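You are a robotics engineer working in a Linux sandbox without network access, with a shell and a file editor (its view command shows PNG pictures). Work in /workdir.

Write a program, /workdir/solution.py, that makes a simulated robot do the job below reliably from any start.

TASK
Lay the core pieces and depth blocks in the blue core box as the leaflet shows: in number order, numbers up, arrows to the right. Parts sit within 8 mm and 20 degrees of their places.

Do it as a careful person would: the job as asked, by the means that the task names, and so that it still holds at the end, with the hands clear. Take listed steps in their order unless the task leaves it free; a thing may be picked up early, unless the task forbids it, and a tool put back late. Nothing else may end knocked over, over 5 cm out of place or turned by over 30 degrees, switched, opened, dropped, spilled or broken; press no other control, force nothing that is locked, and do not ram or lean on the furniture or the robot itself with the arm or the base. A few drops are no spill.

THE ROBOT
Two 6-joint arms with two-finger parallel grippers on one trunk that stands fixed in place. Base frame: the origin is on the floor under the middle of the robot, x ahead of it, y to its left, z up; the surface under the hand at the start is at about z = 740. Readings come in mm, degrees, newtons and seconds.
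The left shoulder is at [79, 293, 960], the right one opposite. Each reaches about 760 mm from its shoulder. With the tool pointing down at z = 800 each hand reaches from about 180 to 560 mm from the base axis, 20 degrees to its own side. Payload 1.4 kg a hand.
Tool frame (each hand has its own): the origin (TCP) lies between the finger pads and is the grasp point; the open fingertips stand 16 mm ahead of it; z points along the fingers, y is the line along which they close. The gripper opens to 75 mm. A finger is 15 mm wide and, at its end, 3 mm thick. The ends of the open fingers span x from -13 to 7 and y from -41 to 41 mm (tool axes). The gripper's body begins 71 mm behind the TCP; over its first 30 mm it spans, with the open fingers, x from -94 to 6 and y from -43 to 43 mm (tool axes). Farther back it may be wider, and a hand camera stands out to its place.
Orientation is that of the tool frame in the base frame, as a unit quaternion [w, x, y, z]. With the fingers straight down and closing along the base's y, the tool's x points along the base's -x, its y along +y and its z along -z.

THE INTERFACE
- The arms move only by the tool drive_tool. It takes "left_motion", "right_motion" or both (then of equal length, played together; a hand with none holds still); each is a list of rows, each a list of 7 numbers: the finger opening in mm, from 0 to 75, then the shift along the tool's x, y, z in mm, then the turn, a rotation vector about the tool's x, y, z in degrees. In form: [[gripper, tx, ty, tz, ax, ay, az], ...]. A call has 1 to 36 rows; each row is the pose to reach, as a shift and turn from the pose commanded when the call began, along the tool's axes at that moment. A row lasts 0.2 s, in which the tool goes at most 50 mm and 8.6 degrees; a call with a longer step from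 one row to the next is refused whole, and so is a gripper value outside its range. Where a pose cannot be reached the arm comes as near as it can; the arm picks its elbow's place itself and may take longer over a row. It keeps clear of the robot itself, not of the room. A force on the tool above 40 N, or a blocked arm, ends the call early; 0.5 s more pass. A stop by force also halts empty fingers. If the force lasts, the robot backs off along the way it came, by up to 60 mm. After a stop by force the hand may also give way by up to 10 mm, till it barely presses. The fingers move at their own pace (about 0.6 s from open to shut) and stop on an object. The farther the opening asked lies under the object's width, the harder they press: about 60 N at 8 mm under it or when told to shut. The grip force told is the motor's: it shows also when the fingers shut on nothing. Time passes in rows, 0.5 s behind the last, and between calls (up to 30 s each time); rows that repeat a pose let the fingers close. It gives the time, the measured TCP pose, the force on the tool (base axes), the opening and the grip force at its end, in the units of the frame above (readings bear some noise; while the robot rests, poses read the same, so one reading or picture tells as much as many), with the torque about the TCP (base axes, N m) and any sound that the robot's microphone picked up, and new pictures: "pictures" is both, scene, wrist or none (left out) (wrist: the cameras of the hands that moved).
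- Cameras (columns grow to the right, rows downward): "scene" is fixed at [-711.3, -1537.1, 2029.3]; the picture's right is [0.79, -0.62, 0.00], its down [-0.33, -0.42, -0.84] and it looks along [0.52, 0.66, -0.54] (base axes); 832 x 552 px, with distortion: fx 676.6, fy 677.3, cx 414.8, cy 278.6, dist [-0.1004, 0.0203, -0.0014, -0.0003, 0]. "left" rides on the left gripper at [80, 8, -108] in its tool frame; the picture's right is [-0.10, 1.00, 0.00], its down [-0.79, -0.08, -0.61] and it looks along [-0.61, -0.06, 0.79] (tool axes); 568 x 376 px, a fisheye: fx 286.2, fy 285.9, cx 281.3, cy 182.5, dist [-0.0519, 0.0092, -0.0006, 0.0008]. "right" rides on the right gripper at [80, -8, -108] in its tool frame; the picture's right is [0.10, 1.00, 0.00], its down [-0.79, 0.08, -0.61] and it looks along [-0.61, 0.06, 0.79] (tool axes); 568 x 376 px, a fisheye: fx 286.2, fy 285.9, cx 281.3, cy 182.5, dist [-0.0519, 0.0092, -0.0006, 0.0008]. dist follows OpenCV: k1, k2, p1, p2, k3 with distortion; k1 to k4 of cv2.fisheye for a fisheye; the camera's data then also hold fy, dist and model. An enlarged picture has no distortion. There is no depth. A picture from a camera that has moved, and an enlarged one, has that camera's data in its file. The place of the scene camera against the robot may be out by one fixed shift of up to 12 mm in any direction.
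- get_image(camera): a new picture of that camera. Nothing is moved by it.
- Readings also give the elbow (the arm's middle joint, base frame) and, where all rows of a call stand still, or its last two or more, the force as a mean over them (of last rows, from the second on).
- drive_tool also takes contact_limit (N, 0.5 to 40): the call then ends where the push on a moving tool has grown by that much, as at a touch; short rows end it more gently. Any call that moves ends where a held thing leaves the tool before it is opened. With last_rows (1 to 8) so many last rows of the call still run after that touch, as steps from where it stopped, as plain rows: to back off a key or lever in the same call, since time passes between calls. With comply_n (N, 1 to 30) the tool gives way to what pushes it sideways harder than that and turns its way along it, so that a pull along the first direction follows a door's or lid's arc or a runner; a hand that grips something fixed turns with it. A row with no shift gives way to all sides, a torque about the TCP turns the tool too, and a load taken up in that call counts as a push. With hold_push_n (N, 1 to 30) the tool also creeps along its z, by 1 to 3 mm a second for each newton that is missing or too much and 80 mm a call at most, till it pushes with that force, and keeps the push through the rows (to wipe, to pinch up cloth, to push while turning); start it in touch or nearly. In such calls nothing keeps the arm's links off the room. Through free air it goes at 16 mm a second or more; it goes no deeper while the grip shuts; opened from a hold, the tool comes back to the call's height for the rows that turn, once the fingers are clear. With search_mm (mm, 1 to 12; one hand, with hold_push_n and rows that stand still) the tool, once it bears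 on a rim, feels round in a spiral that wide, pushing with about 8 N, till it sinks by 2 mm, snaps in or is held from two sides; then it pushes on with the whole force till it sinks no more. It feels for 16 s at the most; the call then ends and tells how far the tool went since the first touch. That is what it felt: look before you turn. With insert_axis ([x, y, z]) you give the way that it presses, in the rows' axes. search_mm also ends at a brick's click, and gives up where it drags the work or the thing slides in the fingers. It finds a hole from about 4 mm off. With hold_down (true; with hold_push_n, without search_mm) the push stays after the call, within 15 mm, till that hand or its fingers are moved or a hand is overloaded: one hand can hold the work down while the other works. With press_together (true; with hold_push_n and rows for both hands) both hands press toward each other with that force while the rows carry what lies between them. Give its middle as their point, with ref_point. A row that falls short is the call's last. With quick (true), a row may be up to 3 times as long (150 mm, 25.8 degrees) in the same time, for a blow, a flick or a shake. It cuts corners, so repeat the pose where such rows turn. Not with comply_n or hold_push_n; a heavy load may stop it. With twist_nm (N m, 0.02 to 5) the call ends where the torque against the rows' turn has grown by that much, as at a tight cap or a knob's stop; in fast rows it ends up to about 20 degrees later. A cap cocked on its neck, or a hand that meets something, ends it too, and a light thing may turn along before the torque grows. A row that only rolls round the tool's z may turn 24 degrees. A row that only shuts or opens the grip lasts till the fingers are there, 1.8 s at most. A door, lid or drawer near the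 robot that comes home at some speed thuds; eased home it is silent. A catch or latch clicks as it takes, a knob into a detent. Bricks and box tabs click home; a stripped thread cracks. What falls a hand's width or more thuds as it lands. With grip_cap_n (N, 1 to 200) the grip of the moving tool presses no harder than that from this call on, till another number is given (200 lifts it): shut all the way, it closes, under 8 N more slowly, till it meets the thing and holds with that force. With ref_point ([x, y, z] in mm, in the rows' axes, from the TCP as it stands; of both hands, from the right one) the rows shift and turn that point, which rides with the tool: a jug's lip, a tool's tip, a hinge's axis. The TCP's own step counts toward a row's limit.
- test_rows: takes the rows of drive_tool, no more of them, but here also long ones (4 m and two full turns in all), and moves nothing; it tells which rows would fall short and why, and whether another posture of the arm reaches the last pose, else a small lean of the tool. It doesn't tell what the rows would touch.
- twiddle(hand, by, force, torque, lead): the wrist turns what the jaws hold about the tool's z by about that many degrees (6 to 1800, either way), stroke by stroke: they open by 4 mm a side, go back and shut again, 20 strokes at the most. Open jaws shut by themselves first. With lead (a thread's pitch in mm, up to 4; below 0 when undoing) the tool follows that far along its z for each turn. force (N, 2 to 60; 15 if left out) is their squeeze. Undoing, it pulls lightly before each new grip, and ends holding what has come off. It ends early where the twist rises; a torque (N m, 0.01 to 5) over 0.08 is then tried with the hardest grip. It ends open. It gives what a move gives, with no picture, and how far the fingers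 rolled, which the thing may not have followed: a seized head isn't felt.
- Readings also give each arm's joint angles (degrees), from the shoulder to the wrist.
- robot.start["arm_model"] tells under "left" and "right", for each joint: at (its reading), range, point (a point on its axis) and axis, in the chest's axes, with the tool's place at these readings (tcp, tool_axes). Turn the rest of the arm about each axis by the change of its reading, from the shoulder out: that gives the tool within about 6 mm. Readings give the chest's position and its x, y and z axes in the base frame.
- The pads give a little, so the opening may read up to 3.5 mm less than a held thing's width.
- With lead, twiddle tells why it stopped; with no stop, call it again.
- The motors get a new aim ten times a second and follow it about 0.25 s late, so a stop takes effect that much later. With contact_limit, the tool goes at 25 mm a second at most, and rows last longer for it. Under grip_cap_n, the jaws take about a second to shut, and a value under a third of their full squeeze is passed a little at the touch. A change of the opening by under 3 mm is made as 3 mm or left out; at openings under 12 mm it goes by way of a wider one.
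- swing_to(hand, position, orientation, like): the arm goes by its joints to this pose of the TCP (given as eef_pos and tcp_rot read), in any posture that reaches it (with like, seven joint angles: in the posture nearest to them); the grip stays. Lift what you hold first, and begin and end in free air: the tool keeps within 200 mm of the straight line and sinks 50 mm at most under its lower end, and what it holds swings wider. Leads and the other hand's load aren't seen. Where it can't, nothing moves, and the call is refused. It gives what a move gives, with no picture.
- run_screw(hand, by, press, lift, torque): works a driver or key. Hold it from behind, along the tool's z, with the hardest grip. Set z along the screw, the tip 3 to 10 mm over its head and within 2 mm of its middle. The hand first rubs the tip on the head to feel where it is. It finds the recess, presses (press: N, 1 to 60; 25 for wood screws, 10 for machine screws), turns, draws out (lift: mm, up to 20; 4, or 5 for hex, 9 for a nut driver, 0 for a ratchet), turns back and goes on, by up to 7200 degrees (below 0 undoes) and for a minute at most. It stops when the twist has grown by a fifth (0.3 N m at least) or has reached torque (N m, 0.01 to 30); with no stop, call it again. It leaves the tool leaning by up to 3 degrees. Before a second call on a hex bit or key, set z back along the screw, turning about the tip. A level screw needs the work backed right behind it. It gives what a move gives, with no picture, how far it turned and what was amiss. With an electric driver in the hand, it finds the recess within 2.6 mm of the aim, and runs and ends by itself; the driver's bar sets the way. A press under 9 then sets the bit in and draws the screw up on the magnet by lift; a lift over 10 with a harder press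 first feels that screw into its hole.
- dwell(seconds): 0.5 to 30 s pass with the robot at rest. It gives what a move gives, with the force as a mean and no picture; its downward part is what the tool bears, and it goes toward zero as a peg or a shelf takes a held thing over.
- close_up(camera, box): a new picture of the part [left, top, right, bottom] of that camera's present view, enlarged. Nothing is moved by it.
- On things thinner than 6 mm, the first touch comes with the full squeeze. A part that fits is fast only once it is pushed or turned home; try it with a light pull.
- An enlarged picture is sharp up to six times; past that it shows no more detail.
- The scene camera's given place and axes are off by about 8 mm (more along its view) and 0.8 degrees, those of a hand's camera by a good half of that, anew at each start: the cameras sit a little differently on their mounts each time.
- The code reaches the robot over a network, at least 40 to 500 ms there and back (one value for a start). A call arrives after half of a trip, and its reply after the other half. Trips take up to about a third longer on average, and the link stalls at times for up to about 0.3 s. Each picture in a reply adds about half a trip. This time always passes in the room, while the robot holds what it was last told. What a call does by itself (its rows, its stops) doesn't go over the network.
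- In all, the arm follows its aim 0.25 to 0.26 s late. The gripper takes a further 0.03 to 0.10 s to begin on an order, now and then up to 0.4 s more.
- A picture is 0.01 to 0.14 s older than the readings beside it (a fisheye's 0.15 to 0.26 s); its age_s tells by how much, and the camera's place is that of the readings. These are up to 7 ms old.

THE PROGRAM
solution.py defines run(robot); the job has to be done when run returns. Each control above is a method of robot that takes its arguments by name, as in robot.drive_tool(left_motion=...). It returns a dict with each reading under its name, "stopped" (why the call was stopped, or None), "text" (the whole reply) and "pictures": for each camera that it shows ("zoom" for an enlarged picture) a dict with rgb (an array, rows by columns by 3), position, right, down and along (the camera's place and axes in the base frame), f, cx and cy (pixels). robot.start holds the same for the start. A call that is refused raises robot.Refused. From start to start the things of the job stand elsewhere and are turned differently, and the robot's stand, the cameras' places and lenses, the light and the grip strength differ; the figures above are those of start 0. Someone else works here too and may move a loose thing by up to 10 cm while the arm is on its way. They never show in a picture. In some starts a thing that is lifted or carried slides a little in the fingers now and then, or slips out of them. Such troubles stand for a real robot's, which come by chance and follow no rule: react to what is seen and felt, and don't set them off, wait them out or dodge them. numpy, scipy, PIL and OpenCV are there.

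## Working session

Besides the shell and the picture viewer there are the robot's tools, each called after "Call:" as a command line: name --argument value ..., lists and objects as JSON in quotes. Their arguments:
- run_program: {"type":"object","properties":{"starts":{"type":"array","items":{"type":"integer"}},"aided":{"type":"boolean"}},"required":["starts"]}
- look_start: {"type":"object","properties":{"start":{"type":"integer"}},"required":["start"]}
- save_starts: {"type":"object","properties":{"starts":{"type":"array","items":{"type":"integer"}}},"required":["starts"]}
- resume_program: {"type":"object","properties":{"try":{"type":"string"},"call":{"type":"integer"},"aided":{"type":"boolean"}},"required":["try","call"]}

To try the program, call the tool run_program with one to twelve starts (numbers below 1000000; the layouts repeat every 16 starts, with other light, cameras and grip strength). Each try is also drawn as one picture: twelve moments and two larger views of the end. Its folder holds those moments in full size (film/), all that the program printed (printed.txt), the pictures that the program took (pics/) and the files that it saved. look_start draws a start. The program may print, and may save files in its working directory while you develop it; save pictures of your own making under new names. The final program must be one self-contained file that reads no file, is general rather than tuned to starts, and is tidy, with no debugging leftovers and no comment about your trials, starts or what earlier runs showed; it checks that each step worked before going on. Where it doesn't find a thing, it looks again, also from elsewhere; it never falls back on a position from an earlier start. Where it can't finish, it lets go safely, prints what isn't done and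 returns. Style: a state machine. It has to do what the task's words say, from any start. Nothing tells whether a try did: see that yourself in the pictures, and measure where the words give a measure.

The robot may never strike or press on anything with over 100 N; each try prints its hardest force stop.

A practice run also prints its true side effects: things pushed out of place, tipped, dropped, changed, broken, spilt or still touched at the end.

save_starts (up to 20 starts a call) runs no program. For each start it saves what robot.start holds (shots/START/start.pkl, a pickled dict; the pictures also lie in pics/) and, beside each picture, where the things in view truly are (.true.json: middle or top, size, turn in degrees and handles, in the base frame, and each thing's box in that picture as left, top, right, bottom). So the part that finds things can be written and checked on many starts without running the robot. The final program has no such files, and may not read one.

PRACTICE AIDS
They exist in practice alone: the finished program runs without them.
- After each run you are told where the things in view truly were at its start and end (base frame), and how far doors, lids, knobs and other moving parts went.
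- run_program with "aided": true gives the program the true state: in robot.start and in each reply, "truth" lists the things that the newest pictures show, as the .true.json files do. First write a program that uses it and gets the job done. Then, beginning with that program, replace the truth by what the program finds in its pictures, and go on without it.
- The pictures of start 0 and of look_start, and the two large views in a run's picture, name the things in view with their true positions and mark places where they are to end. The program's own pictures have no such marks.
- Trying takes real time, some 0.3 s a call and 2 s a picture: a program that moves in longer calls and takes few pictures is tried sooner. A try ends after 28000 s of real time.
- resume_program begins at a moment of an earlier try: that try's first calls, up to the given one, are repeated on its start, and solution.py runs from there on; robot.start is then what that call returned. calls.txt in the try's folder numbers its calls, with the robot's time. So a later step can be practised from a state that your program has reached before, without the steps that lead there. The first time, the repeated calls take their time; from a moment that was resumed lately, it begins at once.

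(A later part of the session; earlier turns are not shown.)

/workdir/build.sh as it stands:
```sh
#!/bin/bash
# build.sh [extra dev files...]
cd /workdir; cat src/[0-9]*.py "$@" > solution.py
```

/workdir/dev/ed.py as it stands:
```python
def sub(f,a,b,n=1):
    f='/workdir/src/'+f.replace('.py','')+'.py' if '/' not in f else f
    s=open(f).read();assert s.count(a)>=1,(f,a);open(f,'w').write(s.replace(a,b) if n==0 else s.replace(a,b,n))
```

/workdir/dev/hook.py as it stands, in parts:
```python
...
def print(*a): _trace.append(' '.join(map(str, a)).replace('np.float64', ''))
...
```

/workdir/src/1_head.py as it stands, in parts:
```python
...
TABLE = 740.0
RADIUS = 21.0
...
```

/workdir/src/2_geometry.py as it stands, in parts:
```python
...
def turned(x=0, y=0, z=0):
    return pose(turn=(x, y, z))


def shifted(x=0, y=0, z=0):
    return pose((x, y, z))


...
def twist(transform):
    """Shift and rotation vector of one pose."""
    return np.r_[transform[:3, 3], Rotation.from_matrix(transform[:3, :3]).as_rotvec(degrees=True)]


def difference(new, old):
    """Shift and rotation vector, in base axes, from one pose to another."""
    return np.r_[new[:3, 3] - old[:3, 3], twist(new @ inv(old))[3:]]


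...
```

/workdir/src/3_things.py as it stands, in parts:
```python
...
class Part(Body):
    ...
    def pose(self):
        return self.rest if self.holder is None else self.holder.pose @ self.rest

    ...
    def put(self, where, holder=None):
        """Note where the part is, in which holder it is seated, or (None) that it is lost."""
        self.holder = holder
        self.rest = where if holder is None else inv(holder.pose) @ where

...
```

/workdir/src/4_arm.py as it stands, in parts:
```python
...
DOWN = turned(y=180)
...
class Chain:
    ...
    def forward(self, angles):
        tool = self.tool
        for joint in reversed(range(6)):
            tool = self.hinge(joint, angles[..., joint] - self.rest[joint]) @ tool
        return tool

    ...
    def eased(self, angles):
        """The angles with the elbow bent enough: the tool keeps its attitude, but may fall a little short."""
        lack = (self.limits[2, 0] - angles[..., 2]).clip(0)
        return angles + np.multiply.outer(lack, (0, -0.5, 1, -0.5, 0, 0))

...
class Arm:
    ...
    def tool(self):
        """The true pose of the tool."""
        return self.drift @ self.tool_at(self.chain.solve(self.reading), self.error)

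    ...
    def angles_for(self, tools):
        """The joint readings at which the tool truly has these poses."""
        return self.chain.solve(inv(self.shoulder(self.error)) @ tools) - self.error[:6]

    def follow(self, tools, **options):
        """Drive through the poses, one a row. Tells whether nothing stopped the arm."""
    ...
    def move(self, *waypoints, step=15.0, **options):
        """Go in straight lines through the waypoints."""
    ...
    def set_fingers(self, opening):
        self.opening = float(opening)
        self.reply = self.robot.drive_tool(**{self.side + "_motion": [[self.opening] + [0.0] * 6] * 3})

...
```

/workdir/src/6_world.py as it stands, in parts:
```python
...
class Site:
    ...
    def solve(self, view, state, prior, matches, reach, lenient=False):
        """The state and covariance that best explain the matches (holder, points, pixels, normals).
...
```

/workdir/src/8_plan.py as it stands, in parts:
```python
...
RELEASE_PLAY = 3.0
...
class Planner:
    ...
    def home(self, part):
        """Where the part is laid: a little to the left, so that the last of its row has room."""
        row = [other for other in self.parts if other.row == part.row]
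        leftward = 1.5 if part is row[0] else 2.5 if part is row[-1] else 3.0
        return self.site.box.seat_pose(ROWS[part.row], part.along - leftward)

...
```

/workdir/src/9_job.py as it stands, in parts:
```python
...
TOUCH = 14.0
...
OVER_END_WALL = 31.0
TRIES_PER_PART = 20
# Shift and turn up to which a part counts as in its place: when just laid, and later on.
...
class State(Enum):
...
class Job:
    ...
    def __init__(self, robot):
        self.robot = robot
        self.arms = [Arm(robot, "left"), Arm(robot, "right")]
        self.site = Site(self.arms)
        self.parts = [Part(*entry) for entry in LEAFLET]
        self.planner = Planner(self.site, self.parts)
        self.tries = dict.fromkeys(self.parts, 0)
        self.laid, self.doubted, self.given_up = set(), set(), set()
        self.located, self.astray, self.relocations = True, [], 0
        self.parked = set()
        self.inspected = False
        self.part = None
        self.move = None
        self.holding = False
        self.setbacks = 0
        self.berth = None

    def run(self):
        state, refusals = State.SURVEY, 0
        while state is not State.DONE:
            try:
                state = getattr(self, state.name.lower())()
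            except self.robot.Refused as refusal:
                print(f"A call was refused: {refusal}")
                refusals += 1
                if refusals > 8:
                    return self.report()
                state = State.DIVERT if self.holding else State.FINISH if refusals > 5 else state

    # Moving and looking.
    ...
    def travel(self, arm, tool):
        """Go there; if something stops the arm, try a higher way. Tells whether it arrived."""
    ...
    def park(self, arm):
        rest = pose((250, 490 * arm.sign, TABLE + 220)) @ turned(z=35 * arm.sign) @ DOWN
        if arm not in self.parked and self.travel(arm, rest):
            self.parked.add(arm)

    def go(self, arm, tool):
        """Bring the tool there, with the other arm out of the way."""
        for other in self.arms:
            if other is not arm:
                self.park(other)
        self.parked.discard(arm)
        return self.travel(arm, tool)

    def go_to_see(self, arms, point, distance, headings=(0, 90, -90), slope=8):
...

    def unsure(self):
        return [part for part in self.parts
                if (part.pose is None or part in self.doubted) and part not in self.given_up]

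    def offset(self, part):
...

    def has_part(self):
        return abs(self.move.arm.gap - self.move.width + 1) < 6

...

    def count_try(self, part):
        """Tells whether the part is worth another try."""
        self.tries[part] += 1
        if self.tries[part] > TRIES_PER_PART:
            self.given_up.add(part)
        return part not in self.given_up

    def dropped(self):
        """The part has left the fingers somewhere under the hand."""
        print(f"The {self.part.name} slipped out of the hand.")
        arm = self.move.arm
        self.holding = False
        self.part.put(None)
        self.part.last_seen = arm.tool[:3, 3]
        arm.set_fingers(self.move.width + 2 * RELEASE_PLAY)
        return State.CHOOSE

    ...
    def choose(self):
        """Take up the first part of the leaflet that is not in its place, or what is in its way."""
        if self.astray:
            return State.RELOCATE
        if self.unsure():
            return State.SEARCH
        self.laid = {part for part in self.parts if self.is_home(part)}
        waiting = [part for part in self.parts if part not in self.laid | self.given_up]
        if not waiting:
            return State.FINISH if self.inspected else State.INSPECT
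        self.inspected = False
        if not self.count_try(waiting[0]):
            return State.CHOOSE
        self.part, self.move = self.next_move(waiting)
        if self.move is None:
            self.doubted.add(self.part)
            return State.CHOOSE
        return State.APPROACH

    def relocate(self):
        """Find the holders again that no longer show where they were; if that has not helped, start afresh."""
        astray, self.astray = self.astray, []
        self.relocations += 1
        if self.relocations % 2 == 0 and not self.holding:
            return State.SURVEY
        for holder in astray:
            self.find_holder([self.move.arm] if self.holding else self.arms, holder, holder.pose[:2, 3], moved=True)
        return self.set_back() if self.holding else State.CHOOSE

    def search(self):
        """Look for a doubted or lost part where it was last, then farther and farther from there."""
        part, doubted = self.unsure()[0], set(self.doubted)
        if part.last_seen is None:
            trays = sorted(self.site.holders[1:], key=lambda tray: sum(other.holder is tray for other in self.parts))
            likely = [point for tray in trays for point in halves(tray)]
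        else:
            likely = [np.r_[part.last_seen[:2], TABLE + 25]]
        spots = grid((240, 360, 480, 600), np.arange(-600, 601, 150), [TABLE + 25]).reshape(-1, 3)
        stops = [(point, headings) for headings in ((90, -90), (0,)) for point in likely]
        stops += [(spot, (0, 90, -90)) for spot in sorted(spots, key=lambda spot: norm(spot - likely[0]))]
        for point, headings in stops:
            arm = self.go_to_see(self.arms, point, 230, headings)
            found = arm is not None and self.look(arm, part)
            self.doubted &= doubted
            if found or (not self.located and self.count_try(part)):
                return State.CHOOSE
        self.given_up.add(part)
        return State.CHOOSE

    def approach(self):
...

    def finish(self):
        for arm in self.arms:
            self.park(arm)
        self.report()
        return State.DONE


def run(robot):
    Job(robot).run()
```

Call:
run_program --starts '[26,19,29,30,31]'

```text
start 26: the program ran to its end; ended at 923 s after 332 calls; force stops 0; side effects: none; picture: runs/017_start26/film.png
truly, at the start (base frame, mm): core box middle [376.0, 97.0, 770.0], turned -87.0 degrees; green depth block middle [306.0, 367.0, 766.0], turned -90.0 degrees; sandstone core piece middle [374.0, -192.0, 765.0], turned -90.0 degrees; sandstone core piece middle [442.0, 481.0, 765.0], turned 90.0 degrees; sandstone core piece middle [238.0, -304.0, 765.0], turned -90.0 degrees; mudstone core piece middle [238.0, 487.0, 765.0], turned -90.0 degrees; mudstone core piece middle [442.0, -298.0, 765.0], turned 90.0 degrees; mudstone core piece middle [374.0, 372.0, 765.0], turned -90.0 degrees; yellow depth block middle [306.0, -187.0, 766.0], turned -90.0 degrees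; limestone core piece middle [306.0, 480.0, 765.0], turned -90.0 degrees; limestone core piece middle [374.0, -300.0, 765.0], turned -90.0 degrees; limestone core piece middle [238.0, 371.0, 765.0], turned 90.0 degrees; shale core piece middle [442.0, -183.0, 765.0], turned -90.0 degrees; orange depth block middle [374.0, 483.0, 766.0], turned -90.0 degrees; shale core piece middle [238.0, -182.0, 765.0], turned 90.0 degrees; shale core piece middle [442.0, 372.0, 765.0], turned -90.0 degrees
truly, at the end (base frame, mm): core box middle [376.0, 97.0, 770.0], turned -87.0 degrees; green depth block middle [438.0, 253.0, 770.0], turned -87.0 degrees; sandstone core piece middle [441.0, 205.0, 769.0], turned -87.0 degrees; sandstone core piece middle [445.0, 134.0, 769.0], turned -87.0 degrees; sandstone core piece middle [449.0, 52.0, 769.0], turned -87.0 degrees; mudstone core piece middle [452.0, -20.0, 769.0], turned -87.0 degrees; mudstone core piece middle [371.0, 214.0, 769.0], turned -87.0 degrees; mudstone core piece middle [375.0, 153.0, 769.0], turned -87.0 degrees; yellow depth block middle [380.0, 107.0, 770.0], turned -87.0 degrees; limestone core piece middle [380.0, 43.0, 769.0], turned -87.0 degrees; limestone core piece middle [384.0, -28.0, 769.0], turned -87.0 degrees; limestone core piece middle [304.0, 218.0, 769.0], turned -87.0 degrees; shale core piece middle [307.0, 159.0, 769.0], turned -87.0 degrees; orange depth block middle [310.0, 111.0, 770.0], turned -86.0 degrees; shale core piece middle [314.0, 51.0, 769.0], turned -87.0 degrees; shale core piece middle [315.0, -11.0, 769.0], turned -87.0 degrees
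home 16 along [1, 0, 1, -1, -1, 3, 1, -2, -2, -3, 1, 0, -1, -2, -2, -3] max [3.4 1.9 0.2 2.1 1.4 0.5] moves 21 failed looks 0 stops 1 searches 2 diverts 0 calls 333 ['The core piece 7 slipped out of the hand.', 'All parts lie in the box as the leaflet shows.']

start 19: the program ran to its end; ended at 838 s after 307 calls; force stops 0; side effects: none; picture: runs/017_start19/film.png
truly, at the start (base frame, mm): core box middle [381.0, 51.0, 770.0], turned -89.0 degrees; green depth block middle [306.0, 317.0, 766.0], turned -90.0 degrees; sandstone core piece middle [374.0, -242.0, 765.0], turned -90.0 degrees; sandstone core piece middle [442.0, 431.0, 765.0], turned 90.0 degrees; sandstone core piece middle [238.0, -354.0, 765.0], turned -90.0 degrees; mudstone core piece middle [238.0, 437.0, 765.0], turned -90.0 degrees; mudstone core piece middle [442.0, -348.0, 765.0], turned 90.0 degrees; mudstone core piece middle [374.0, 322.0, 765.0], turned -90.0 degrees; yellow depth block middle [306.0, -237.0, 766.0], turned -90.0 degrees; limestone core piece middle [306.0, 430.0, 765.0], turned -90.0 degrees; limestone core piece middle [374.0, -350.0, 765.0], turned -90.0 degrees; limestone core piece middle [238.0, 321.0, 765.0], turned 90.0 degrees; shale core piece middle [442.0, -233.0, 765.0], turned -90.0 degrees; orange depth block middle [374.0, 433.0, 766.0], turned -90.0 degrees; shale core piece middle [238.0, -232.0, 765.0], turned 90.0 degrees; shale core piece middle [442.0, 322.0, 765.0], turned -90.0 degrees
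truly, at the end (base frame, mm): core box middle [382.0, 51.0, 770.0], turned -90.0 degrees; green depth block middle [452.0, 206.0, 770.0], turned -90.0 degrees; sandstone core piece middle [452.0, 157.0, 769.0], turned -90.0 degrees; sandstone core piece middle [452.0, 85.0, 769.0], turned -90.0 degrees; sandstone core piece middle [453.0, 4.0, 769.0], turned -90.0 degrees; mudstone core piece middle [453.0, -67.0, 769.0], turned -90.0 degrees; mudstone core piece middle [385.0, 170.0, 769.0], turned -90.0 degrees; mudstone core piece middle [383.0, 108.0, 769.0], turned -90.0 degrees; yellow depth block middle [386.0, 62.0, 770.0], turned -89.0 degrees; limestone core piece middle [383.0, -3.0, 769.0], turned -90.0 degrees; limestone core piece middle [385.0, -75.0, 769.0], turned -90.0 degrees; limestone core piece middle [316.0, 176.0, 769.0], turned -90.0 degrees; shale core piece middle [317.0, 117.0, 769.0], turned -90.0 degrees; orange depth block middle [316.0, 70.0, 770.0], turned -89.0 degrees; shale core piece middle [317.0, 9.0, 769.0], turned -89.0 degrees; shale core piece middle [317.0, -53.0, 769.0], turned -90.0 degrees
home 16 along [-1, -1, 0, -2, -3, 0, 0, -3, -2, -3, 0, -1, -2, -3, -4, -6] max [5.9 2.2 0.3 2.8 1.4 0.6] moves 20 failed looks 0 stops 0 searches 1 diverts 0 calls 308 ['All parts lie in the box as the leaflet shows.']

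start 29: the program ran to its end; ended at 914 s after 305 calls; force stops 0; side effects: none; picture: runs/017_start29/film.png
truly, at the start (base frame, mm): core box middle [362.0, 4.0, 770.0], turned -90.0 degrees; green depth block middle [306.0, 267.0, 766.0], turned -90.0 degrees; sandstone core piece middle [374.0, -292.0, 765.0], turned -90.0 degrees; sandstone core piece middle [442.0, 381.0, 765.0], turned 90.0 degrees; sandstone core piece middle [238.0, -404.0, 765.0], turned -90.0 degrees; mudstone core piece middle [238.0, 387.0, 765.0], turned -90.0 degrees; mudstone core piece middle [442.0, -398.0, 765.0], turned 90.0 degrees; mudstone core piece middle [374.0, 272.0, 765.0], turned -90.0 degrees; yellow depth block middle [306.0, -287.0, 766.0], turned -90.0 degrees; limestone core piece middle [306.0, 380.0, 765.0], turned -90.0 degrees; limestone core piece middle [374.0, -400.0, 765.0], turned -90.0 degrees; limestone core piece middle [236.0, 243.0, 765.0], turned 90.0 degrees; shale core piece middle [442.0, -283.0, 765.0], turned -90.0 degrees; orange depth block middle [374.0, 383.0, 766.0], turned -90.0 degrees; shale core piece middle [238.0, -282.0, 765.0], turned 90.0 degrees; shale core piece middle [442.0, 272.0, 765.0], turned -90.0 degrees
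truly, at the end (base frame, mm): core box middle [363.0, 4.0, 770.0], turned -90.0 degrees; green depth block middle [434.0, 156.0, 770.0], turned -90.0 degrees; sandstone core piece middle [433.0, 107.0, 769.0], turned -90.0 degrees; sandstone core piece middle [433.0, 38.0, 769.0], turned -90.0 degrees; sandstone core piece middle [435.0, -43.0, 769.0], turned -90.0 degrees; mudstone core piece middle [435.0, -116.0, 769.0], turned -90.0 degrees; mudstone core piece middle [367.0, 124.0, 769.0], turned -90.0 degrees; mudstone core piece middle [364.0, 60.0, 769.0], turned -91.0 degrees; yellow depth block middle [367.0, 15.0, 770.0], turned -90.0 degrees; limestone core piece middle [363.0, -50.0, 769.0], turned -90.0 degrees; limestone core piece middle [366.0, -123.0, 769.0], turned -90.0 degrees; limestone core piece middle [297.0, 129.0, 769.0], turned -90.0 degrees; shale core piece middle [300.0, 71.0, 769.0], turned -90.0 degrees; orange depth block middle [298.0, 23.0, 770.0], turned -90.0 degrees; shale core piece middle [300.0, -38.0, 769.0], turned -90.0 degrees; shale core piece middle [297.0, -100.0, 769.0], turned -90.0 degrees
home 16 along [2, 1, -1, -3, -2, -1, 0, -3, -2, -2, 1, -1, -3, -2, -2, -4] max [3.6 2.4 0.2 3.1 1.5 0.4] moves 18 failed looks 0 stops 0 searches 0 diverts 0 calls 306 ['All parts lie in the box as the leaflet shows.']

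start 30: the program ran to its end; ended at 867 s after 326 calls; force stops 0; side effects: none; picture: runs/017_start30/film.png
truly, at the start (base frame, mm): core box middle [418.0, -14.0, 770.0], turned -87.0 degrees; green depth block middle [356.0, 267.0, 766.0], turned -90.0 degrees; sandstone core piece middle [424.0, -292.0, 765.0], turned -90.0 degrees; sandstone core piece middle [492.0, 381.0, 765.0], turned 90.0 degrees; sandstone core piece middle [288.0, -404.0, 765.0], turned -90.0 degrees; mudstone core piece middle [288.0, 387.0, 765.0], turned -90.0 degrees; mudstone core piece middle [492.0, -398.0, 765.0], turned 90.0 degrees; mudstone core piece middle [424.0, 272.0, 765.0], turned -90.0 degrees; yellow depth block middle [356.0, -287.0, 766.0], turned -90.0 degrees; limestone core piece middle [356.0, 380.0, 765.0], turned -90.0 degrees; limestone core piece middle [424.0, -400.0, 765.0], turned -90.0 degrees; limestone core piece middle [288.0, 271.0, 765.0], turned 90.0 degrees; shale core piece middle [492.0, -283.0, 765.0], turned -90.0 degrees; orange depth block middle [424.0, 383.0, 766.0], turned -90.0 degrees; shale core piece middle [288.0, -282.0, 765.0], turned 90.0 degrees; shale core piece middle [492.0, 272.0, 765.0], turned -90.0 degrees
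truly, at the end (base frame, mm): core box middle [418.0, -14.0, 770.0], turned -87.0 degrees; green depth block middle [481.0, 143.0, 770.0], turned -86.0 degrees; sandstone core piece middle [482.0, 95.0, 769.0], turned -87.0 degrees; sandstone core piece middle [487.0, 23.0, 769.0], turned -87.0 degrees; sandstone core piece middle [493.0, -58.0, 769.0], turned -87.0 degrees; mudstone core piece middle [496.0, -128.0, 769.0], turned -87.0 degrees; mudstone core piece middle [415.0, 107.0, 769.0], turned -86.0 degrees; mudstone core piece middle [417.0, 43.0, 769.0], turned -87.0 degrees; yellow depth block middle [422.0, -2.0, 770.0], turned -87.0 degrees; limestone core piece middle [424.0, -67.0, 769.0], turned -86.0 degrees; limestone core piece middle [429.0, -138.0, 769.0], turned -87.0 degrees; limestone core piece middle [345.0, 107.0, 769.0], turned -87.0 degrees; shale core piece middle [351.0, 50.0, 769.0], turned -87.0 degrees; orange depth block middle [352.0, 1.0, 770.0], turned -86.0 degrees; shale core piece middle [357.0, -59.0, 769.0], turned -86.0 degrees; shale core piece middle [359.0, -123.0, 769.0], turned -87.0 degrees
home 16 along [0, -2, 1, -2, -4, -2, -2, -4, -3, -4, 0, -3, -2, -3, -2, -3] max [4.3 1.5 0.3 2.  0.8 0.6] moves 20 failed looks 0 stops 2 searches 4 diverts 0 calls 327 ['The core piece 2 slipped out of the hand.', 'The core piece 5 slipped out of the hand.', 'All parts lie in the box as the leaflet shows.']

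start 31: the program ran to its end; ended at 982 s after 388 calls; force stops 0; side effects: none; picture: runs/017_start31/film.png
truly, at the start (base frame, mm): core box middle [453.0, -59.0, 770.0], turned -88.0 degrees; green depth block middle [406.0, 217.0, 766.0], turned -90.0 degrees; sandstone core piece middle [474.0, -342.0, 765.0], turned -90.0 degrees; sandstone core piece middle [542.0, 331.0, 765.0], turned 90.0 degrees; sandstone core piece middle [338.0, -454.0, 765.0], turned -90.0 degrees; mudstone core piece middle [338.0, 337.0, 765.0], turned -90.0 degrees; mudstone core piece middle [542.0, -448.0, 765.0], turned 90.0 degrees; mudstone core piece middle [474.0, 222.0, 765.0], turned -90.0 degrees; yellow depth block middle [406.0, -337.0, 766.0], turned -90.0 degrees; limestone core piece middle [406.0, 330.0, 765.0], turned -90.0 degrees; limestone core piece middle [474.0, -450.0, 765.0], turned -90.0 degrees; limestone core piece middle [338.0, 221.0, 765.0], turned 90.0 degrees; shale core piece middle [542.0, -333.0, 765.0], turned -90.0 degrees; orange depth block middle [474.0, 333.0, 766.0], turned -90.0 degrees; shale core piece middle [338.0, -332.0, 765.0], turned 90.0 degrees; shale core piece middle [542.0, 222.0, 765.0], turned -90.0 degrees
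truly, at the end (base frame, mm): core box middle [454.0, -59.0, 770.0], turned -88.0 degrees; green depth block middle [520.0, 98.0, 770.0], turned -88.0 degrees; sandstone core piece middle [521.0, 50.0, 769.0], turned -88.0 degrees; sandstone core piece middle [527.0, -21.0, 769.0], turned -88.0 degrees; sandstone core piece middle [529.0, -103.0, 769.0], turned -88.0 degrees; mudstone core piece middle [531.0, -175.0, 769.0], turned -88.0 degrees; mudstone core piece middle [455.0, 62.0, 769.0], turned -88.0 degrees; mudstone core piece middle [456.0, -3.0, 769.0], turned -88.0 degrees; yellow depth block middle [457.0, -48.0, 770.0], turned -88.0 degrees; limestone core piece middle [461.0, -113.0, 769.0], turned -88.0 degrees; limestone core piece middle [464.0, -185.0, 769.0], turned -88.0 degrees; limestone core piece middle [383.0, 63.0, 769.0], turned -88.0 degrees; shale core piece middle [389.0, 6.0, 769.0], turned -88.0 degrees; orange depth block middle [388.0, -43.0, 770.0], turned -88.0 degrees; shale core piece middle [394.0, -103.0, 769.0], turned -88.0 degrees; shale core piece middle [395.0, -165.0, 769.0], turned -88.0 degrees
home 16 along [-1, -2, -2, -3, -4, -2, 0, -3, -2, -3, 1, -1, -2, -4, -3, -2] max [3.8 2.7 0.3 2.3 1.5 0.3] moves 23 failed looks 0 stops 0 searches 0 diverts 0 calls 389 ['All parts lie in the box as the leaflet shows.']
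```

```bash
cat /tmp/t3b.txt; cd /workdir; ls runs/017_start19; cat dev/tr.sh
```

```text
0 16s 22 16 12.0:l0.4 1:r5.4>B 1:l2.3 2:l5.4>B 2:r1.9 3:r0.5 4:l4.0>B 4:r0.5 5:r2.7 6:l1.1 12.4:r0.2 7:l2.8>B 7:r0.0 8:r0.0 12:l5.3>B 12:r2.8>R 9:l0.0 10:r0.0 12.7:l0.2 11:r0.0 12:r0.0 12.9:r0.0
1 23s 18 16 12.0:l0.0 1:r3.9>B 1:l0.5 2:l2.1 3:r1.1 4:l3.9>B 4:r0.5 5:r1.3 6:l0.0 12.4:r0.0 7:l1.7 8:r0.0 9:l0.0 10:r0.0 12.7:l0.0 11:r0.0 12:l2.5 12.9:r0.0
2 21s 23 16 12.0:l0.0 1:r3.9>B 1:l0.5 2:l1.2 3:r6.4>B 3:l3.1r4 4:l10.6>B 4:r6.7r4 5:r2.9>B 5:l0.0 6:l0.0 12.4:r3.0>B 12.4:l0.2 7:l1.2 8:r0.6 10:r5.3>B 10:l2.9>L 9:l0.0 10:l0.0 12.7:l0.1 11:r0.7 12:l0.3 12.9:r0.0
3 8s 19 16 12.0:l0.0 1:r3.8>B 1:l0.5 2:l0.5 3:r1.1 4:l4.5>B 4:r0.5 5:r2.8>B 5:l0.0 6:l0.0 12.4:r0.4 7:l0.2 8:r0.0 9:l0.0 10:r0.4 12.7:l0.0 11:r0.0 12:l0.0 12.9:r0.0
4 7s 18 16 12.0:l0.0 1:r3.9>B 1:l0.5 2:l0.5 3:r0.6 4:l4.0>B 4:r0.5 5:r1.7 6:l0.0 12.4:r0.0 7:l0.3 8:r0.0 9:l0.0 10:r0.0 12.7:l0.0 11:r0.0 12:l0.4 12.9:r0.0
5 31s 20 16 12.0:l0.0 1:r3.9>B 1:l0.5 2:l2.7 3:r0.5 4:l4.0>B 4:r0.5 5:r2.9>B 5:l0.0 6:l0.0 12.4:r0.3 7:l2.9>B 7:r0.0 8:r0.0 9:l0.0 10:r0.1 12.7:l0.0 11:r0.0 12:l2.5 12.9:r0.0
6 22s 26 16 12.0:l3.5 1:r9.1>B 1:l5.1r4 2:l12.0>L 2:l3.8 3:r7.5r4 4:l12.8>B 4:r9.8>R 4:r4.0r4 5:r5.7>B 5:l0.3 6:l0.4 12.4:r4.7>B 12.4:l2.1 7:l5.9r4 8:r0.1 10:r9.5>B 10:l3.2>L 12:l8.3>B 12:r3.2>R 9:l0.0 10:l0.0 12.7:l0.0 11:r0.4 12:r0.0 12.9:r0.0
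7 23s 20 16 12.0:l0.3 1:r4.6>B 1:l0.7 2:l2.9 3:r2.2 4:l4.7>B 4:r0.6 5:r3.3>B 5:l0.3 6:l0.5 12.4:r2.1 7:l3.4>B 7:r0.5 8:r0.0 9:l0.0 10:r1.3 12.7:l0.0 11:r0.0 12:l2.8 12.9:r0.0
8 17s 22 16 12.0:l1.1 1:r7.3>B 1:l1.5 2:l6.7r4 3:r0.6 4:l4.1>B 4:r0.6 5:r3.7>B 5:l0.7 6:l2.1 12.4:r0.3 7:l2.9>B 7:r0.0 8:r0.0 12:l5.3>B 12:r2.8>R 9:l0.0 10:r0.1 12.7:l0.4 11:r0.0 12:r0.0 12.9:r0.0
9 4s 17 16 12.0:l0.0 1:r1.1 2:l1.0 3:r0.8 4:l3.9>B 4:r0.5 5:r0.2 6:l0.0 12.4:r0.0 7:l1.3 8:r0.0 9:l0.0 10:r0.0 12.7:l0.0 11:r0.0 12:l1.8 12.9:r0.0
10 9s 19 16 12.0:l0.0 1:r3.8>B 1:l0.5 2:l0.5 3:r2.8 4:l5.4>L 4:l1.7 5:r2.8>B 5:l0.0 6:l0.0 12.4:r1.3 7:l1.3 8:r0.0 9:l0.0 10:r1.5 12.7:l0.5 11:r0.3 12:l0.0 12.9:r0.0
11 7s 19 16 12.0:l0.0 1:r3.8>B 1:l0.5 2:l0.5 3:r0.5 4:l4.5>B 4:r0.5 5:r2.8>B 5:l0.0 6:l0.0 12.4:r0.2 7:l0.2 8:r0.0 9:l0.0 10:r0.3 12.7:l0.0 11:r0.0 12:l0.0 12.9:r0.0
12 25s 17 16 12.0:l0.0 1:r3.4 2:l2.7 3:r0.6 4:l3.9>B 4:r0.5 5:r0.7 6:l0.0 12.4:r0.0 7:l2.5 8:r0.0 9:l0.0 10:r0.0 12.7:l0.0 11:r0.0 12:l2.5 12.9:r0.0
13 8s 18 16 12.0:l0.0 1:r3.9>B 1:l0.5 2:l0.5 3:r0.6 4:l3.9>B 4:r0.5 5:r2.5 6:l0.0 12.4:r0.0 7:l0.1 8:r0.0 9:l0.0 10:r0.0 12.7:l0.0 11:r0.0 12:l0.3 12.9:r0.0
14 8s 18 16 12.0:l0.0 1:r3.9>B 1:l0.5 2:l1.4 3:r0.9 4:l4.0>B 4:r0.5 5:r2.7 6:l0.0 12.4:r0.2 7:l1.5 8:r0.0 9:l0.0 10:r0.0 12.7:l0.0 11:r0.0 12:l1.5 12.9:r0.0
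15 17s 22 16 12.0:l0.3 1:r5.3>B 1:l2.2 2:l5.5>B 2:r2.0 3:r0.5 4:l4.0>B 4:r0.5 5:r2.7 6:l1.1 12.4:r0.2 7:l2.8>B 7:r0.0 8:r0.0 12:l5.3>B 12:r2.8>R 9:l0.0 10:r0.0 12.7:l0.2 11:r0.0 12:r0.0 12.9:r0.0
calls.txt
film
film.png
log.pkl
notes.pkl
pics
printed.txt
solution.py
trace.txt
#!/bin/bash
# tr.sh run from to : condensed trace
awk -v a=${2:-0} -v b=${3:-99999} '{n=($1=="look"||$1=="STOPPED")?$2:$1} n+0>=a && n+0<=b' /workdir/runs/$1/trace.txt | sed -E 's/\([0-9.]+s\)$//; s/ +/ /g; s/\[ /[/g; s/grip change/dg/; s/CHOOSE>APPROACH/PLAN/; s/GRASP>CARRY/GRASP/; s/CARRY>LOWER/CARRY/; s/LOWER>RELEASE/LOWER/; s/RELEASE>CHOOSE/REL/; s/tool z//; s/ t=[0-9]+//' | grep -v -E '^ look [0-9]+ (left|right) \[[0-9., ]*\] \[[-0-9. ]*\] [0-9.]*s $' | sed -E 's/stopped in row ([0-9]+) \((left|right) hand\): the force on the tool changed.*/touch row \1/; s/ x \(\(.*//' | cut -c1-${W:-200}
```

View /workdir/runs/017_start19/film.png

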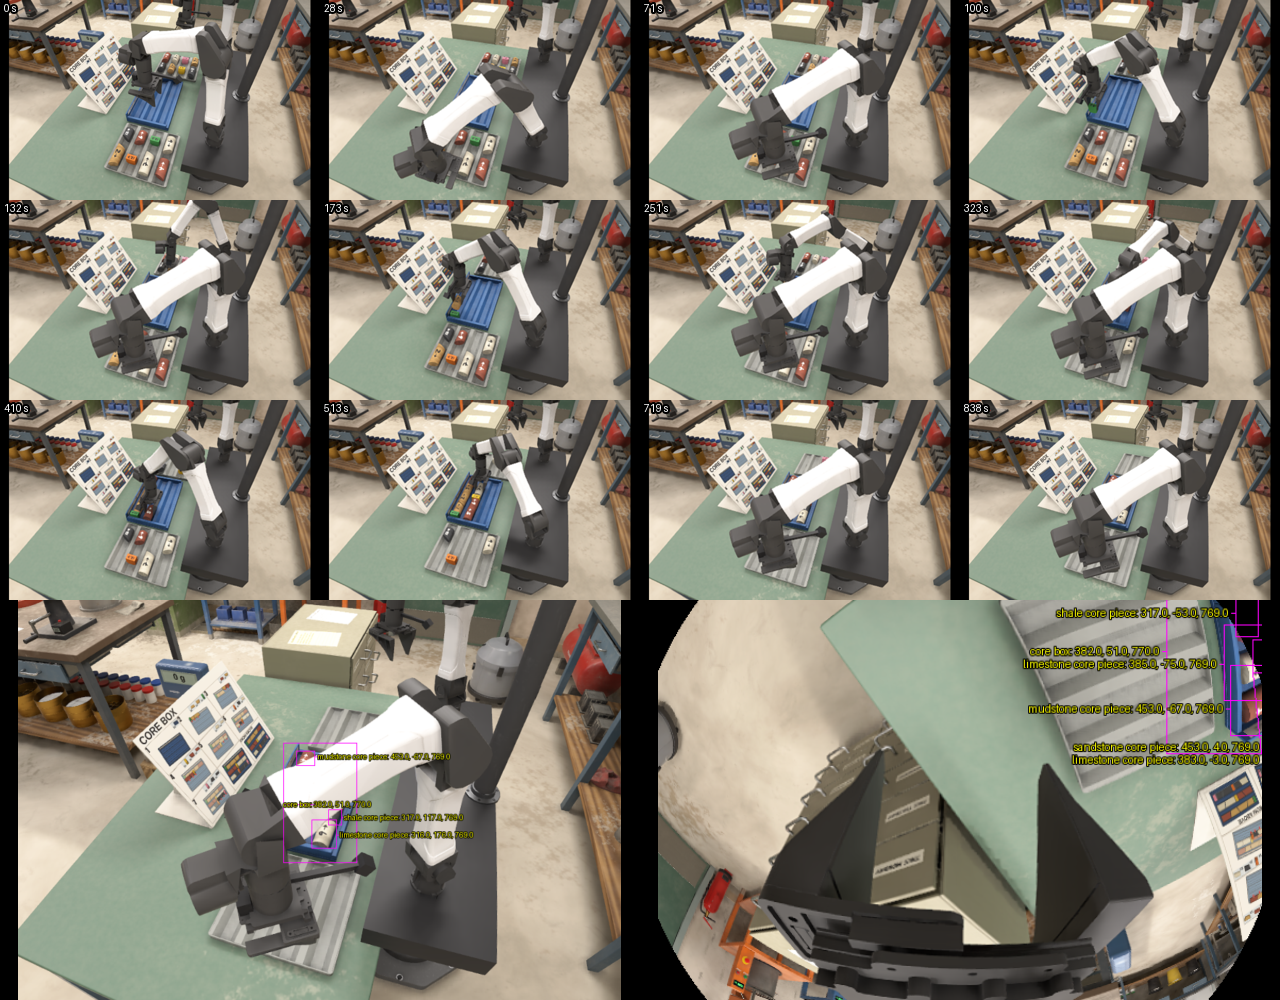

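```bash
cd /workdir; W=190 dev/tr.sh 017_start19 235 400 | tail -42; echo; grep -E 'SEARCH|DOUBT|NOT SEEN|STOPPED' runs/017_start{26,19,30}/trace.txt | cut -c10-200
```

```text
237 REL 10:[316.3 114.8 769.5] y-90 r1 p0 off [-1.8 0.2 0.2 0.6 -0. -0.1] 
237 PLAN 12.7:[372.8 435.1 764.9] y-90 r0 p-0 | left cost 0.0 HOME -> [317. 72. 769.] r0  [0. 0.] -> [0. -0.] 
244 GRASP gap 41.1 dg [0.8 0. 0.3 -0. 0.4 0. ] F [-1.6, -0.4, -0.1] 
246 CARRY gap 41.1 dg [0.5 0.6 -0.3 0.4 -0.7 0.1] berth [6.8 6.8] 
248 LOWER miss [0.2 -0.7 -0.6 -0. 0. 0.2] F [0.3, -1.8, 1.2] 
251 REL 12.7:[315.8 71.9 769.4] y-90 r-2 p1 off [-3.2 -0.8 0.1 -2.1 -0.6 -0.5] 
251 PLAN 11:[238.3 -236.5 765. ] y90 r-0 p0 | right cost 0.0 HOME -> [317. 15. 769.] r0  [-0. -0.] -> [0. 0.] 
257 GRASP gap 41.8 dg [0.7 -0. -0. 0.2 -0.1 -0. ] F [0.2, 0.3, 0.9] 
260 CARRY gap 41.8 dg [1. -0.1 0.3 -0.2 -0. -0.3] berth [6.5 6.5] 
262 LOWER miss [0.2 0.4 -0.1 0. 0.1 0.2] F [-1.7, -2.1, -1.0] 
265 REL 11:[317.4 15.6 769.5] y-89 r-0 p-0 off [-3.6 0.2 0.2 -0. 0. 0.3] 
265 PLAN 12:[441. 319.4 765. ] y-90 r-2 p0 | left cost 0.1 HOME -> [318. -57. 769.] r0  [0. -0.] -> [2. 0.] 
272 GRASP gap 41.5 dg [0.6 -0. -0.2 -0. -0.1 -0. ] F [-1.0, -0.5, 0.3] 
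275 CARRY gap 41.5 dg [-1. 0.3 0.1 0.7 0.1 0.1] berth [5.7 5.7] 
277 LOWER miss [1. -0.4 -0.2 0.1 -0. 0.1] F [3.5, -4.7, 1.1] 
280 REL 12:[317.5 -57.5 769.4] y-89 r-0 p0 off [-2.5 -0.5 0.1 -0.2 -0. 0.2] 
280 PLAN 12.9:[306.8 -352.3 765.2] y-89 r-1 p0 | right cost 0.0 HOME -> [319. -99. 769.] r0  [-1. -0.] -> [-0. 0.] 
286 GRASP gap 41.1 dg [0. 0. 0.4 -0.1 0.2 0. ] F [0.2, 1.2, -0.5] 
288 CARRY gap 41.1 dg [-1.4 -0. 0.6 0.4 -0. 0.2] berth [5.8 -1.8] 
292 LOWER miss [-0.9 0.3 0.6 0.3 -0.1 0.1] F [0.3, 0.2, 5.6] 
295 REL 12.9:[318.4 -96.2 769.7] y-89 r-1 p0 off [-5.2 -0.1 0.4 -0.7 -0.1 -0.1] 
295 PLAN 12.9:[318.4 -96.2 769.7] y-89 r-1 p0 | right cost 0.0 HOME -> [319. -99. 769.] r0  [-1. -0.] -> [-0. 0.] 
297 APPROACH>CHOOSE 
306 INSPECT>CHOOSE 
307 FINISH>DONE 

start26/trace.txt:   STOPPED 201 stopped in row 6 (left hand): the held thing left the tool; the commanded pose is now the measured one
start26/trace.txt:205 t=552 SEARCH>CHOOSE  (0.3s)
start26/trace.txt:   look 299 left [0.92, 0.78] [-0.3  0.1  0. ] 0.5s  DOUBT 3
start26/trace.txt:306 t=838 SEARCH>CHOOSE  (0.7s)
start19/trace.txt:27 t=76 SEARCH>CHOOSE  (4.7s)
start30/trace.txt:   STOPPED 70 stopped in row 6 (left hand): the held thing left the tool; the commanded pose is now the measured one
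start30/trace.txt:73 t=191 SEARCH>CHOOSE  (0.4s)
start30/trace.txt:   STOPPED 145 stopped in row 6 (right hand): the held thing left the tool; the commanded pose is now the measured one
start30/trace.txt:149 t=379 SEARCH>CHOOSE  (0.4s)
start30/trace.txt:   look 200 left [0.96] [-0.  -0.1 -0.3] 0.2s  DOUBT 8
start30/trace.txt:   look 212 right [0.87, 0.91] [-0.1 -1.2 -0.1] 0.3s  DOUBT 7
start30/trace.txt:212 t=551 SEARCH>CHOOSE  (0.3s)
start30/trace.txt:   look 269 left [0.95] [-0.4 -0.7 -0.2] 0.5s  DOUBT 1
start30/trace.txt:271 t=704 SEARCH>CHOOSE  (0.5s)
```

```bash
cd /workdir; ls -ld --time-style=full-iso runs/017*/film.png runs/014*/film.png | cut -c30-; df -h /workdir | tail -1; du -sh runs; grep -h 'left the tool' runs/*/trace.txt | cut -c1-70 | sort | uniq -c | sort -rn | head -20; W=220 dev/tr.sh 017_start30 60 90
```

```text
424 1970-01-01 00:00:00.000000000 +0000 runs/014_start21/film.png
098 1970-01-01 00:00:00.000000000 +0000 runs/014_start24/film.png
845 1970-01-01 00:00:00.000000000 +0000 runs/014_start25/film.png
690 1970-01-01 00:00:00.000000000 +0000 runs/014_start26/film.png
816 1970-01-01 00:00:00.000000000 +0000 runs/014_start27/film.png
921 1970-01-01 00:00:00.000000000 +0000 runs/014_start28/film.png
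202 1970-01-01 00:00:00.000000000 +0000 runs/017_start19/film.png
352 1970-01-01 00:00:00.000000000 +0000 runs/017_start26/film.png
489 1970-01-01 00:00:00.000000000 +0000 runs/017_start29/film.png
498 1970-01-01 00:00:00.000000000 +0000 runs/017_start30/film.png
362 1970-01-01 00:00:00.000000000 +0000 runs/017_start31/film.png
/dev/vda        252G  4.1G   78G   6% /
2.5G	runs
      1    STOPPED 70 stopped in row 6 (left hand): the held thing left the to
      1    STOPPED 69 stopped in row 6 (left hand): the held thing left the to
      1    STOPPED 558 stopped in row 6 (left hand): the held thing left the t
      1    STOPPED 547 stopped in row 5 (right hand): the held thing left the 
      1    STOPPED 503 stopped in row 7 (left hand): the held thing left the t
      1    STOPPED 483 stopped in row 5 (left hand): the held thing left the t
      1    STOPPED 296 stopped in row 6 (right hand): the held thing left the 
      1    STOPPED 207 stopped in row 5 (right hand): the held thing left the 
      1    STOPPED 201 stopped in row 6 (left hand): the held thing left the t
      1    STOPPED 186 stopped in row 5 (left hand): the held thing left the t
      1    STOPPED 171 stopped in row 6 (right hand): the held thing left the 
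      1    STOPPED 164 stopped in row 6 (right hand): the held thing left the 
      1    STOPPED 157 stopped in row 7 (right hand): the held thing left the 
      1    STOPPED 155 stopped in row 4 (right hand): the held thing left the 
      1    STOPPED 145 stopped in row 6 (right hand): the held thing left the 
      1    STOPPED 105 stopped in row 4 (right hand): the held thing left the 
61 LOWER miss [0.7 -0.8 0.5 -0.1 0.2 0.1] F [1.1, -1.9, -0.3] 
64 REL 1:[470.8 103.3 769.3] y-86 r-0 p-0 off [-1.4 -0.8 -0. -0.2 0. -0.1] 
64 PLAN 2:[479.2 384.4 765. ] y90 r-0 p0 | left cost 1.1 HOME -> [477. 28. 769.] r0  [-4. 8.] -> [5. -8.] 
 look 66 left [0.9] [-0.5 0. 0.1] 0.3s 2:[479.4 388.2 765.2] y90 r-0 p0; 7:[343.4 387.7 765.1] y-90 r1 p0
69 GRASP gap 41.9 dg [-0.3 -0. 0.6 -0.2 -0.2 -0. ] F [-0.2, -0.6, 0.1] 
 STOPPED 70 stopped in row 6 (left hand): the held thing left the tool; the commanded pose is now the measured one
71 CARRY>CHOOSE 
 look 73 left [0.88] [-1.1 -1.3 -0.7] 0.4s 2:[478. 387.6 765.1] y90 r-1 p-0
73 SEARCH>CHOOSE 
73 PLAN 2:[478. 387.6 765.1] y90 r-1 p-0 | left cost 1.0 HOME -> [477. 28. 769.] r0  [-4. 8.] -> [5. -8.] 
77 GRASP gap 41.9 dg [0.8 -0. -0.5 0.2 -0.1 -0. ] F [2.8, 0.7, 3.4] 
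80 CARRY gap 41.9 dg [-0.8 0.4 0.8 1. 0.1 0.2] berth [8.8 8.8] 
85 LOWER miss [1. -0.2 -0.2 -0.2 -0.3 -0. ] F [-5.1, 1.5, 3.1] 
 look 88 left [0.94] [-1.3 -0.7 -0.6] 0.2s 2:[476.6 24.3 769.4] y-87 r-0 p0
88 REL 2:[476.6 24.3 769.4] y-87 r-0 p0 off [1.3 -0.7 0.1 -0.4 -0.2 -0.6] 
88 PLAN 3:[280.6 -401. 765. ] y-90 r1 p-0 | right cost 0.6 HOME -> [482. -52. 769.] r0  [4. 0.] -> [3. 0.] 
```

```bash
cd /workdir/dev; cat > e2.py <<'E'
from ed import sub
sub('8_plan','leftward = 1.5 if part is row[0] else 2.5 if part is row[-1] else 3.0','leftward = 1.5 if part in (row[0], row[-1]) else 3.0')
sub('9_job','TRIES_PER_PART = 20','TRIES_PER_PART = 30')
sub('9_job','self.laid, self.doubted, self.given_up = set(), set(), set()','self.laid, self.doubted = set(), set()')
sub('9_job','''        self.parked = set()
''','')
sub('9_job','''                state = State.DIVERT if self.holding else State.FINISH if refusals > 5 else state
''','''                state = State.FINISH if refusals > 5 else State.DIVERT if self.holding else state
''')
sub('9_job','''        rest = pose((250, 490 * arm.sign, TABLE + 220)) @ turned(z=35 * arm.sign) @ DOWN
        if arm not in self.parked and self.travel(arm, rest):
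            self.parked.add(arm)
''','''        """Bring the arm to its side of the table, unless it is there. Tells whether it is out of the way."""
        rest = pose((250, 490 * arm.sign, TABLE + 220)) @ turned(z=35 * arm.sign) @ DOWN
        if norm(difference(rest, arm.tool)[:3]) > 50:
            self.travel(arm, rest)
        return norm(difference(rest, arm.tool)[:3]) < 150
''')
sub('9_job','''        for other in self.arms:
            if other is not arm:
                self.park(other)
        self.parked.discard(arm)
        return self.travel(arm, tool)
''','''        return all(self.park(other) for other in self.arms if other is not arm) and self.travel(arm, tool)
''')
sub('9_job','''    def unsure(self):
        return [part for part in self.parts
                if (part.pose is None or part in self.doubted) and part not in self.given_up]
''','''    # What is known of the parts.

    def worth_trying(self):
        return [part for part in self.parts if self.tries[part] < TRIES_PER_PART]

    def unsure(self):
        return [part for part in self.worth_trying() if part.pose is None or part in self.doubted]
''')
sub('9_job','''    def has_part(self):
''','''    # The part in hand.

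    def has_part(self):
''')
a=open('/workdir/src/9_job.py').read()
i=a.index('    def count_try(');j=a.index('    def dropped(')
open('/workdir/src/9_job.py','w').write(a[:i]+a[j:])
sub('9_job','''        waiting = [part for part in self.parts if part not in self.laid | self.given_up]
''','''        waiting = [part for part in self.worth_trying() if part not in self.laid]
''')
sub('9_job','''        if not self.count_try(waiting[0]):
            return State.CHOOSE
''','''        self.tries[waiting[0]] += 1
        if self.tries[waiting[0]] == TRIES_PER_PART // 2:
            return State.SURVEY
''')
sub('9_job','''            return State.SURVEY
        for holder in astray:''','''            return State.SURVEY if self.relocations < 12 else State.FINISH
        for holder in astray:''')
sub('9_job','''            if found or (not self.located and self.count_try(part)):
                return State.CHOOSE
        self.given_up.add(part)
        return State.CHOOSE
''','''            if found or not self.located:
                self.tries[part] += not found
                return State.CHOOSE
        self.tries[part] += TRIES_PER_PART // 2
        return State.SURVEY
''')
sub('9_job','''    def finish(self):
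        for arm in self.arms:
''','''    def finish(self):
        """Set down what may still be in the hand, take the arms away, and tell how things stand."""
        if self.holding:
            arm = self.move.arm
            height = (arm.tool @ inv(self.move.grip))[2, 3] - TABLE - RADIUS
            arm.move(shifted(z=-height) @ arm.tool, contact_limit=TOUCH)
            arm.set_fingers(self.move.width + 2 * RELEASE_PLAY)
            self.holding = False
            self.part.put(None)
        for arm in self.arms:
''')
E
python e2.py; grep -n 'given_up\|parked\|count_try' ../src/*.py hook.py t3*.py
cat > drop.py <<'E'

def HACK(job, lift=LIFT_P, mid=MID_P):
    rng = np.random.default_rng(int(abs(job.robot.start['left_eef_pos'][0]) * 10) + SEED); count = dict.fromkeys(job.parts, 0); armed = [False]
    grasp = job.grasp
    def grasp2():
        nxt = grasp(); armed[0] = nxt is State.CARRY; return nxt
    job.grasp = grasp2
    for arm in job.arms:
        def wrap(arm, follow):
            def f(tools, **o):
                if armed[0] and job.holding and arm is job.move.arm:
                    armed[0] = False; u = rng.random()
                    if count[job.part] < 1 and u < lift + mid and len(tools) > 12:
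                        count[job.part] += 1
                        k = rng.integers(3, 7) if u < lift else rng.integers(7, len(tools) - 4)
                        R = arm.chain.forward(arm.chain.eased(arm.angles_for(np.array(tools[:k + 2])))); o0 = arm.chain.forward(arm.chain.solve(arm.reading))
                        rows = [[0.0 if i < k - 1 else job.move.width + 8] + twist(inv(o0) @ r).tolist() for i, r in enumerate(R)][:36]
                        arm.reply = arm.robot.drive_tool(**{arm.side + '_motion': rows})
                        print('%d HACKDROP row %d/%d at %s' % (len(job.robot.log) - 1, k, len(tools), arm.tool[:3, 3].round()))
                        arm.set_fingers(job.move.width + 8); arm.set_fingers(0)
                        return False
                return follow(tools, **o)
            return f
        arm.follow = wrap(arm, arm.follow)
E
cat > pA.py <<'E'
LIFT_P, MID_P, SEED = 0.9, 0.0, 0
E
cd ..; ./build.sh dev/hook.py dev/pA.py dev/drop.py; python -c "import solution"
```

```text
(no output)
```

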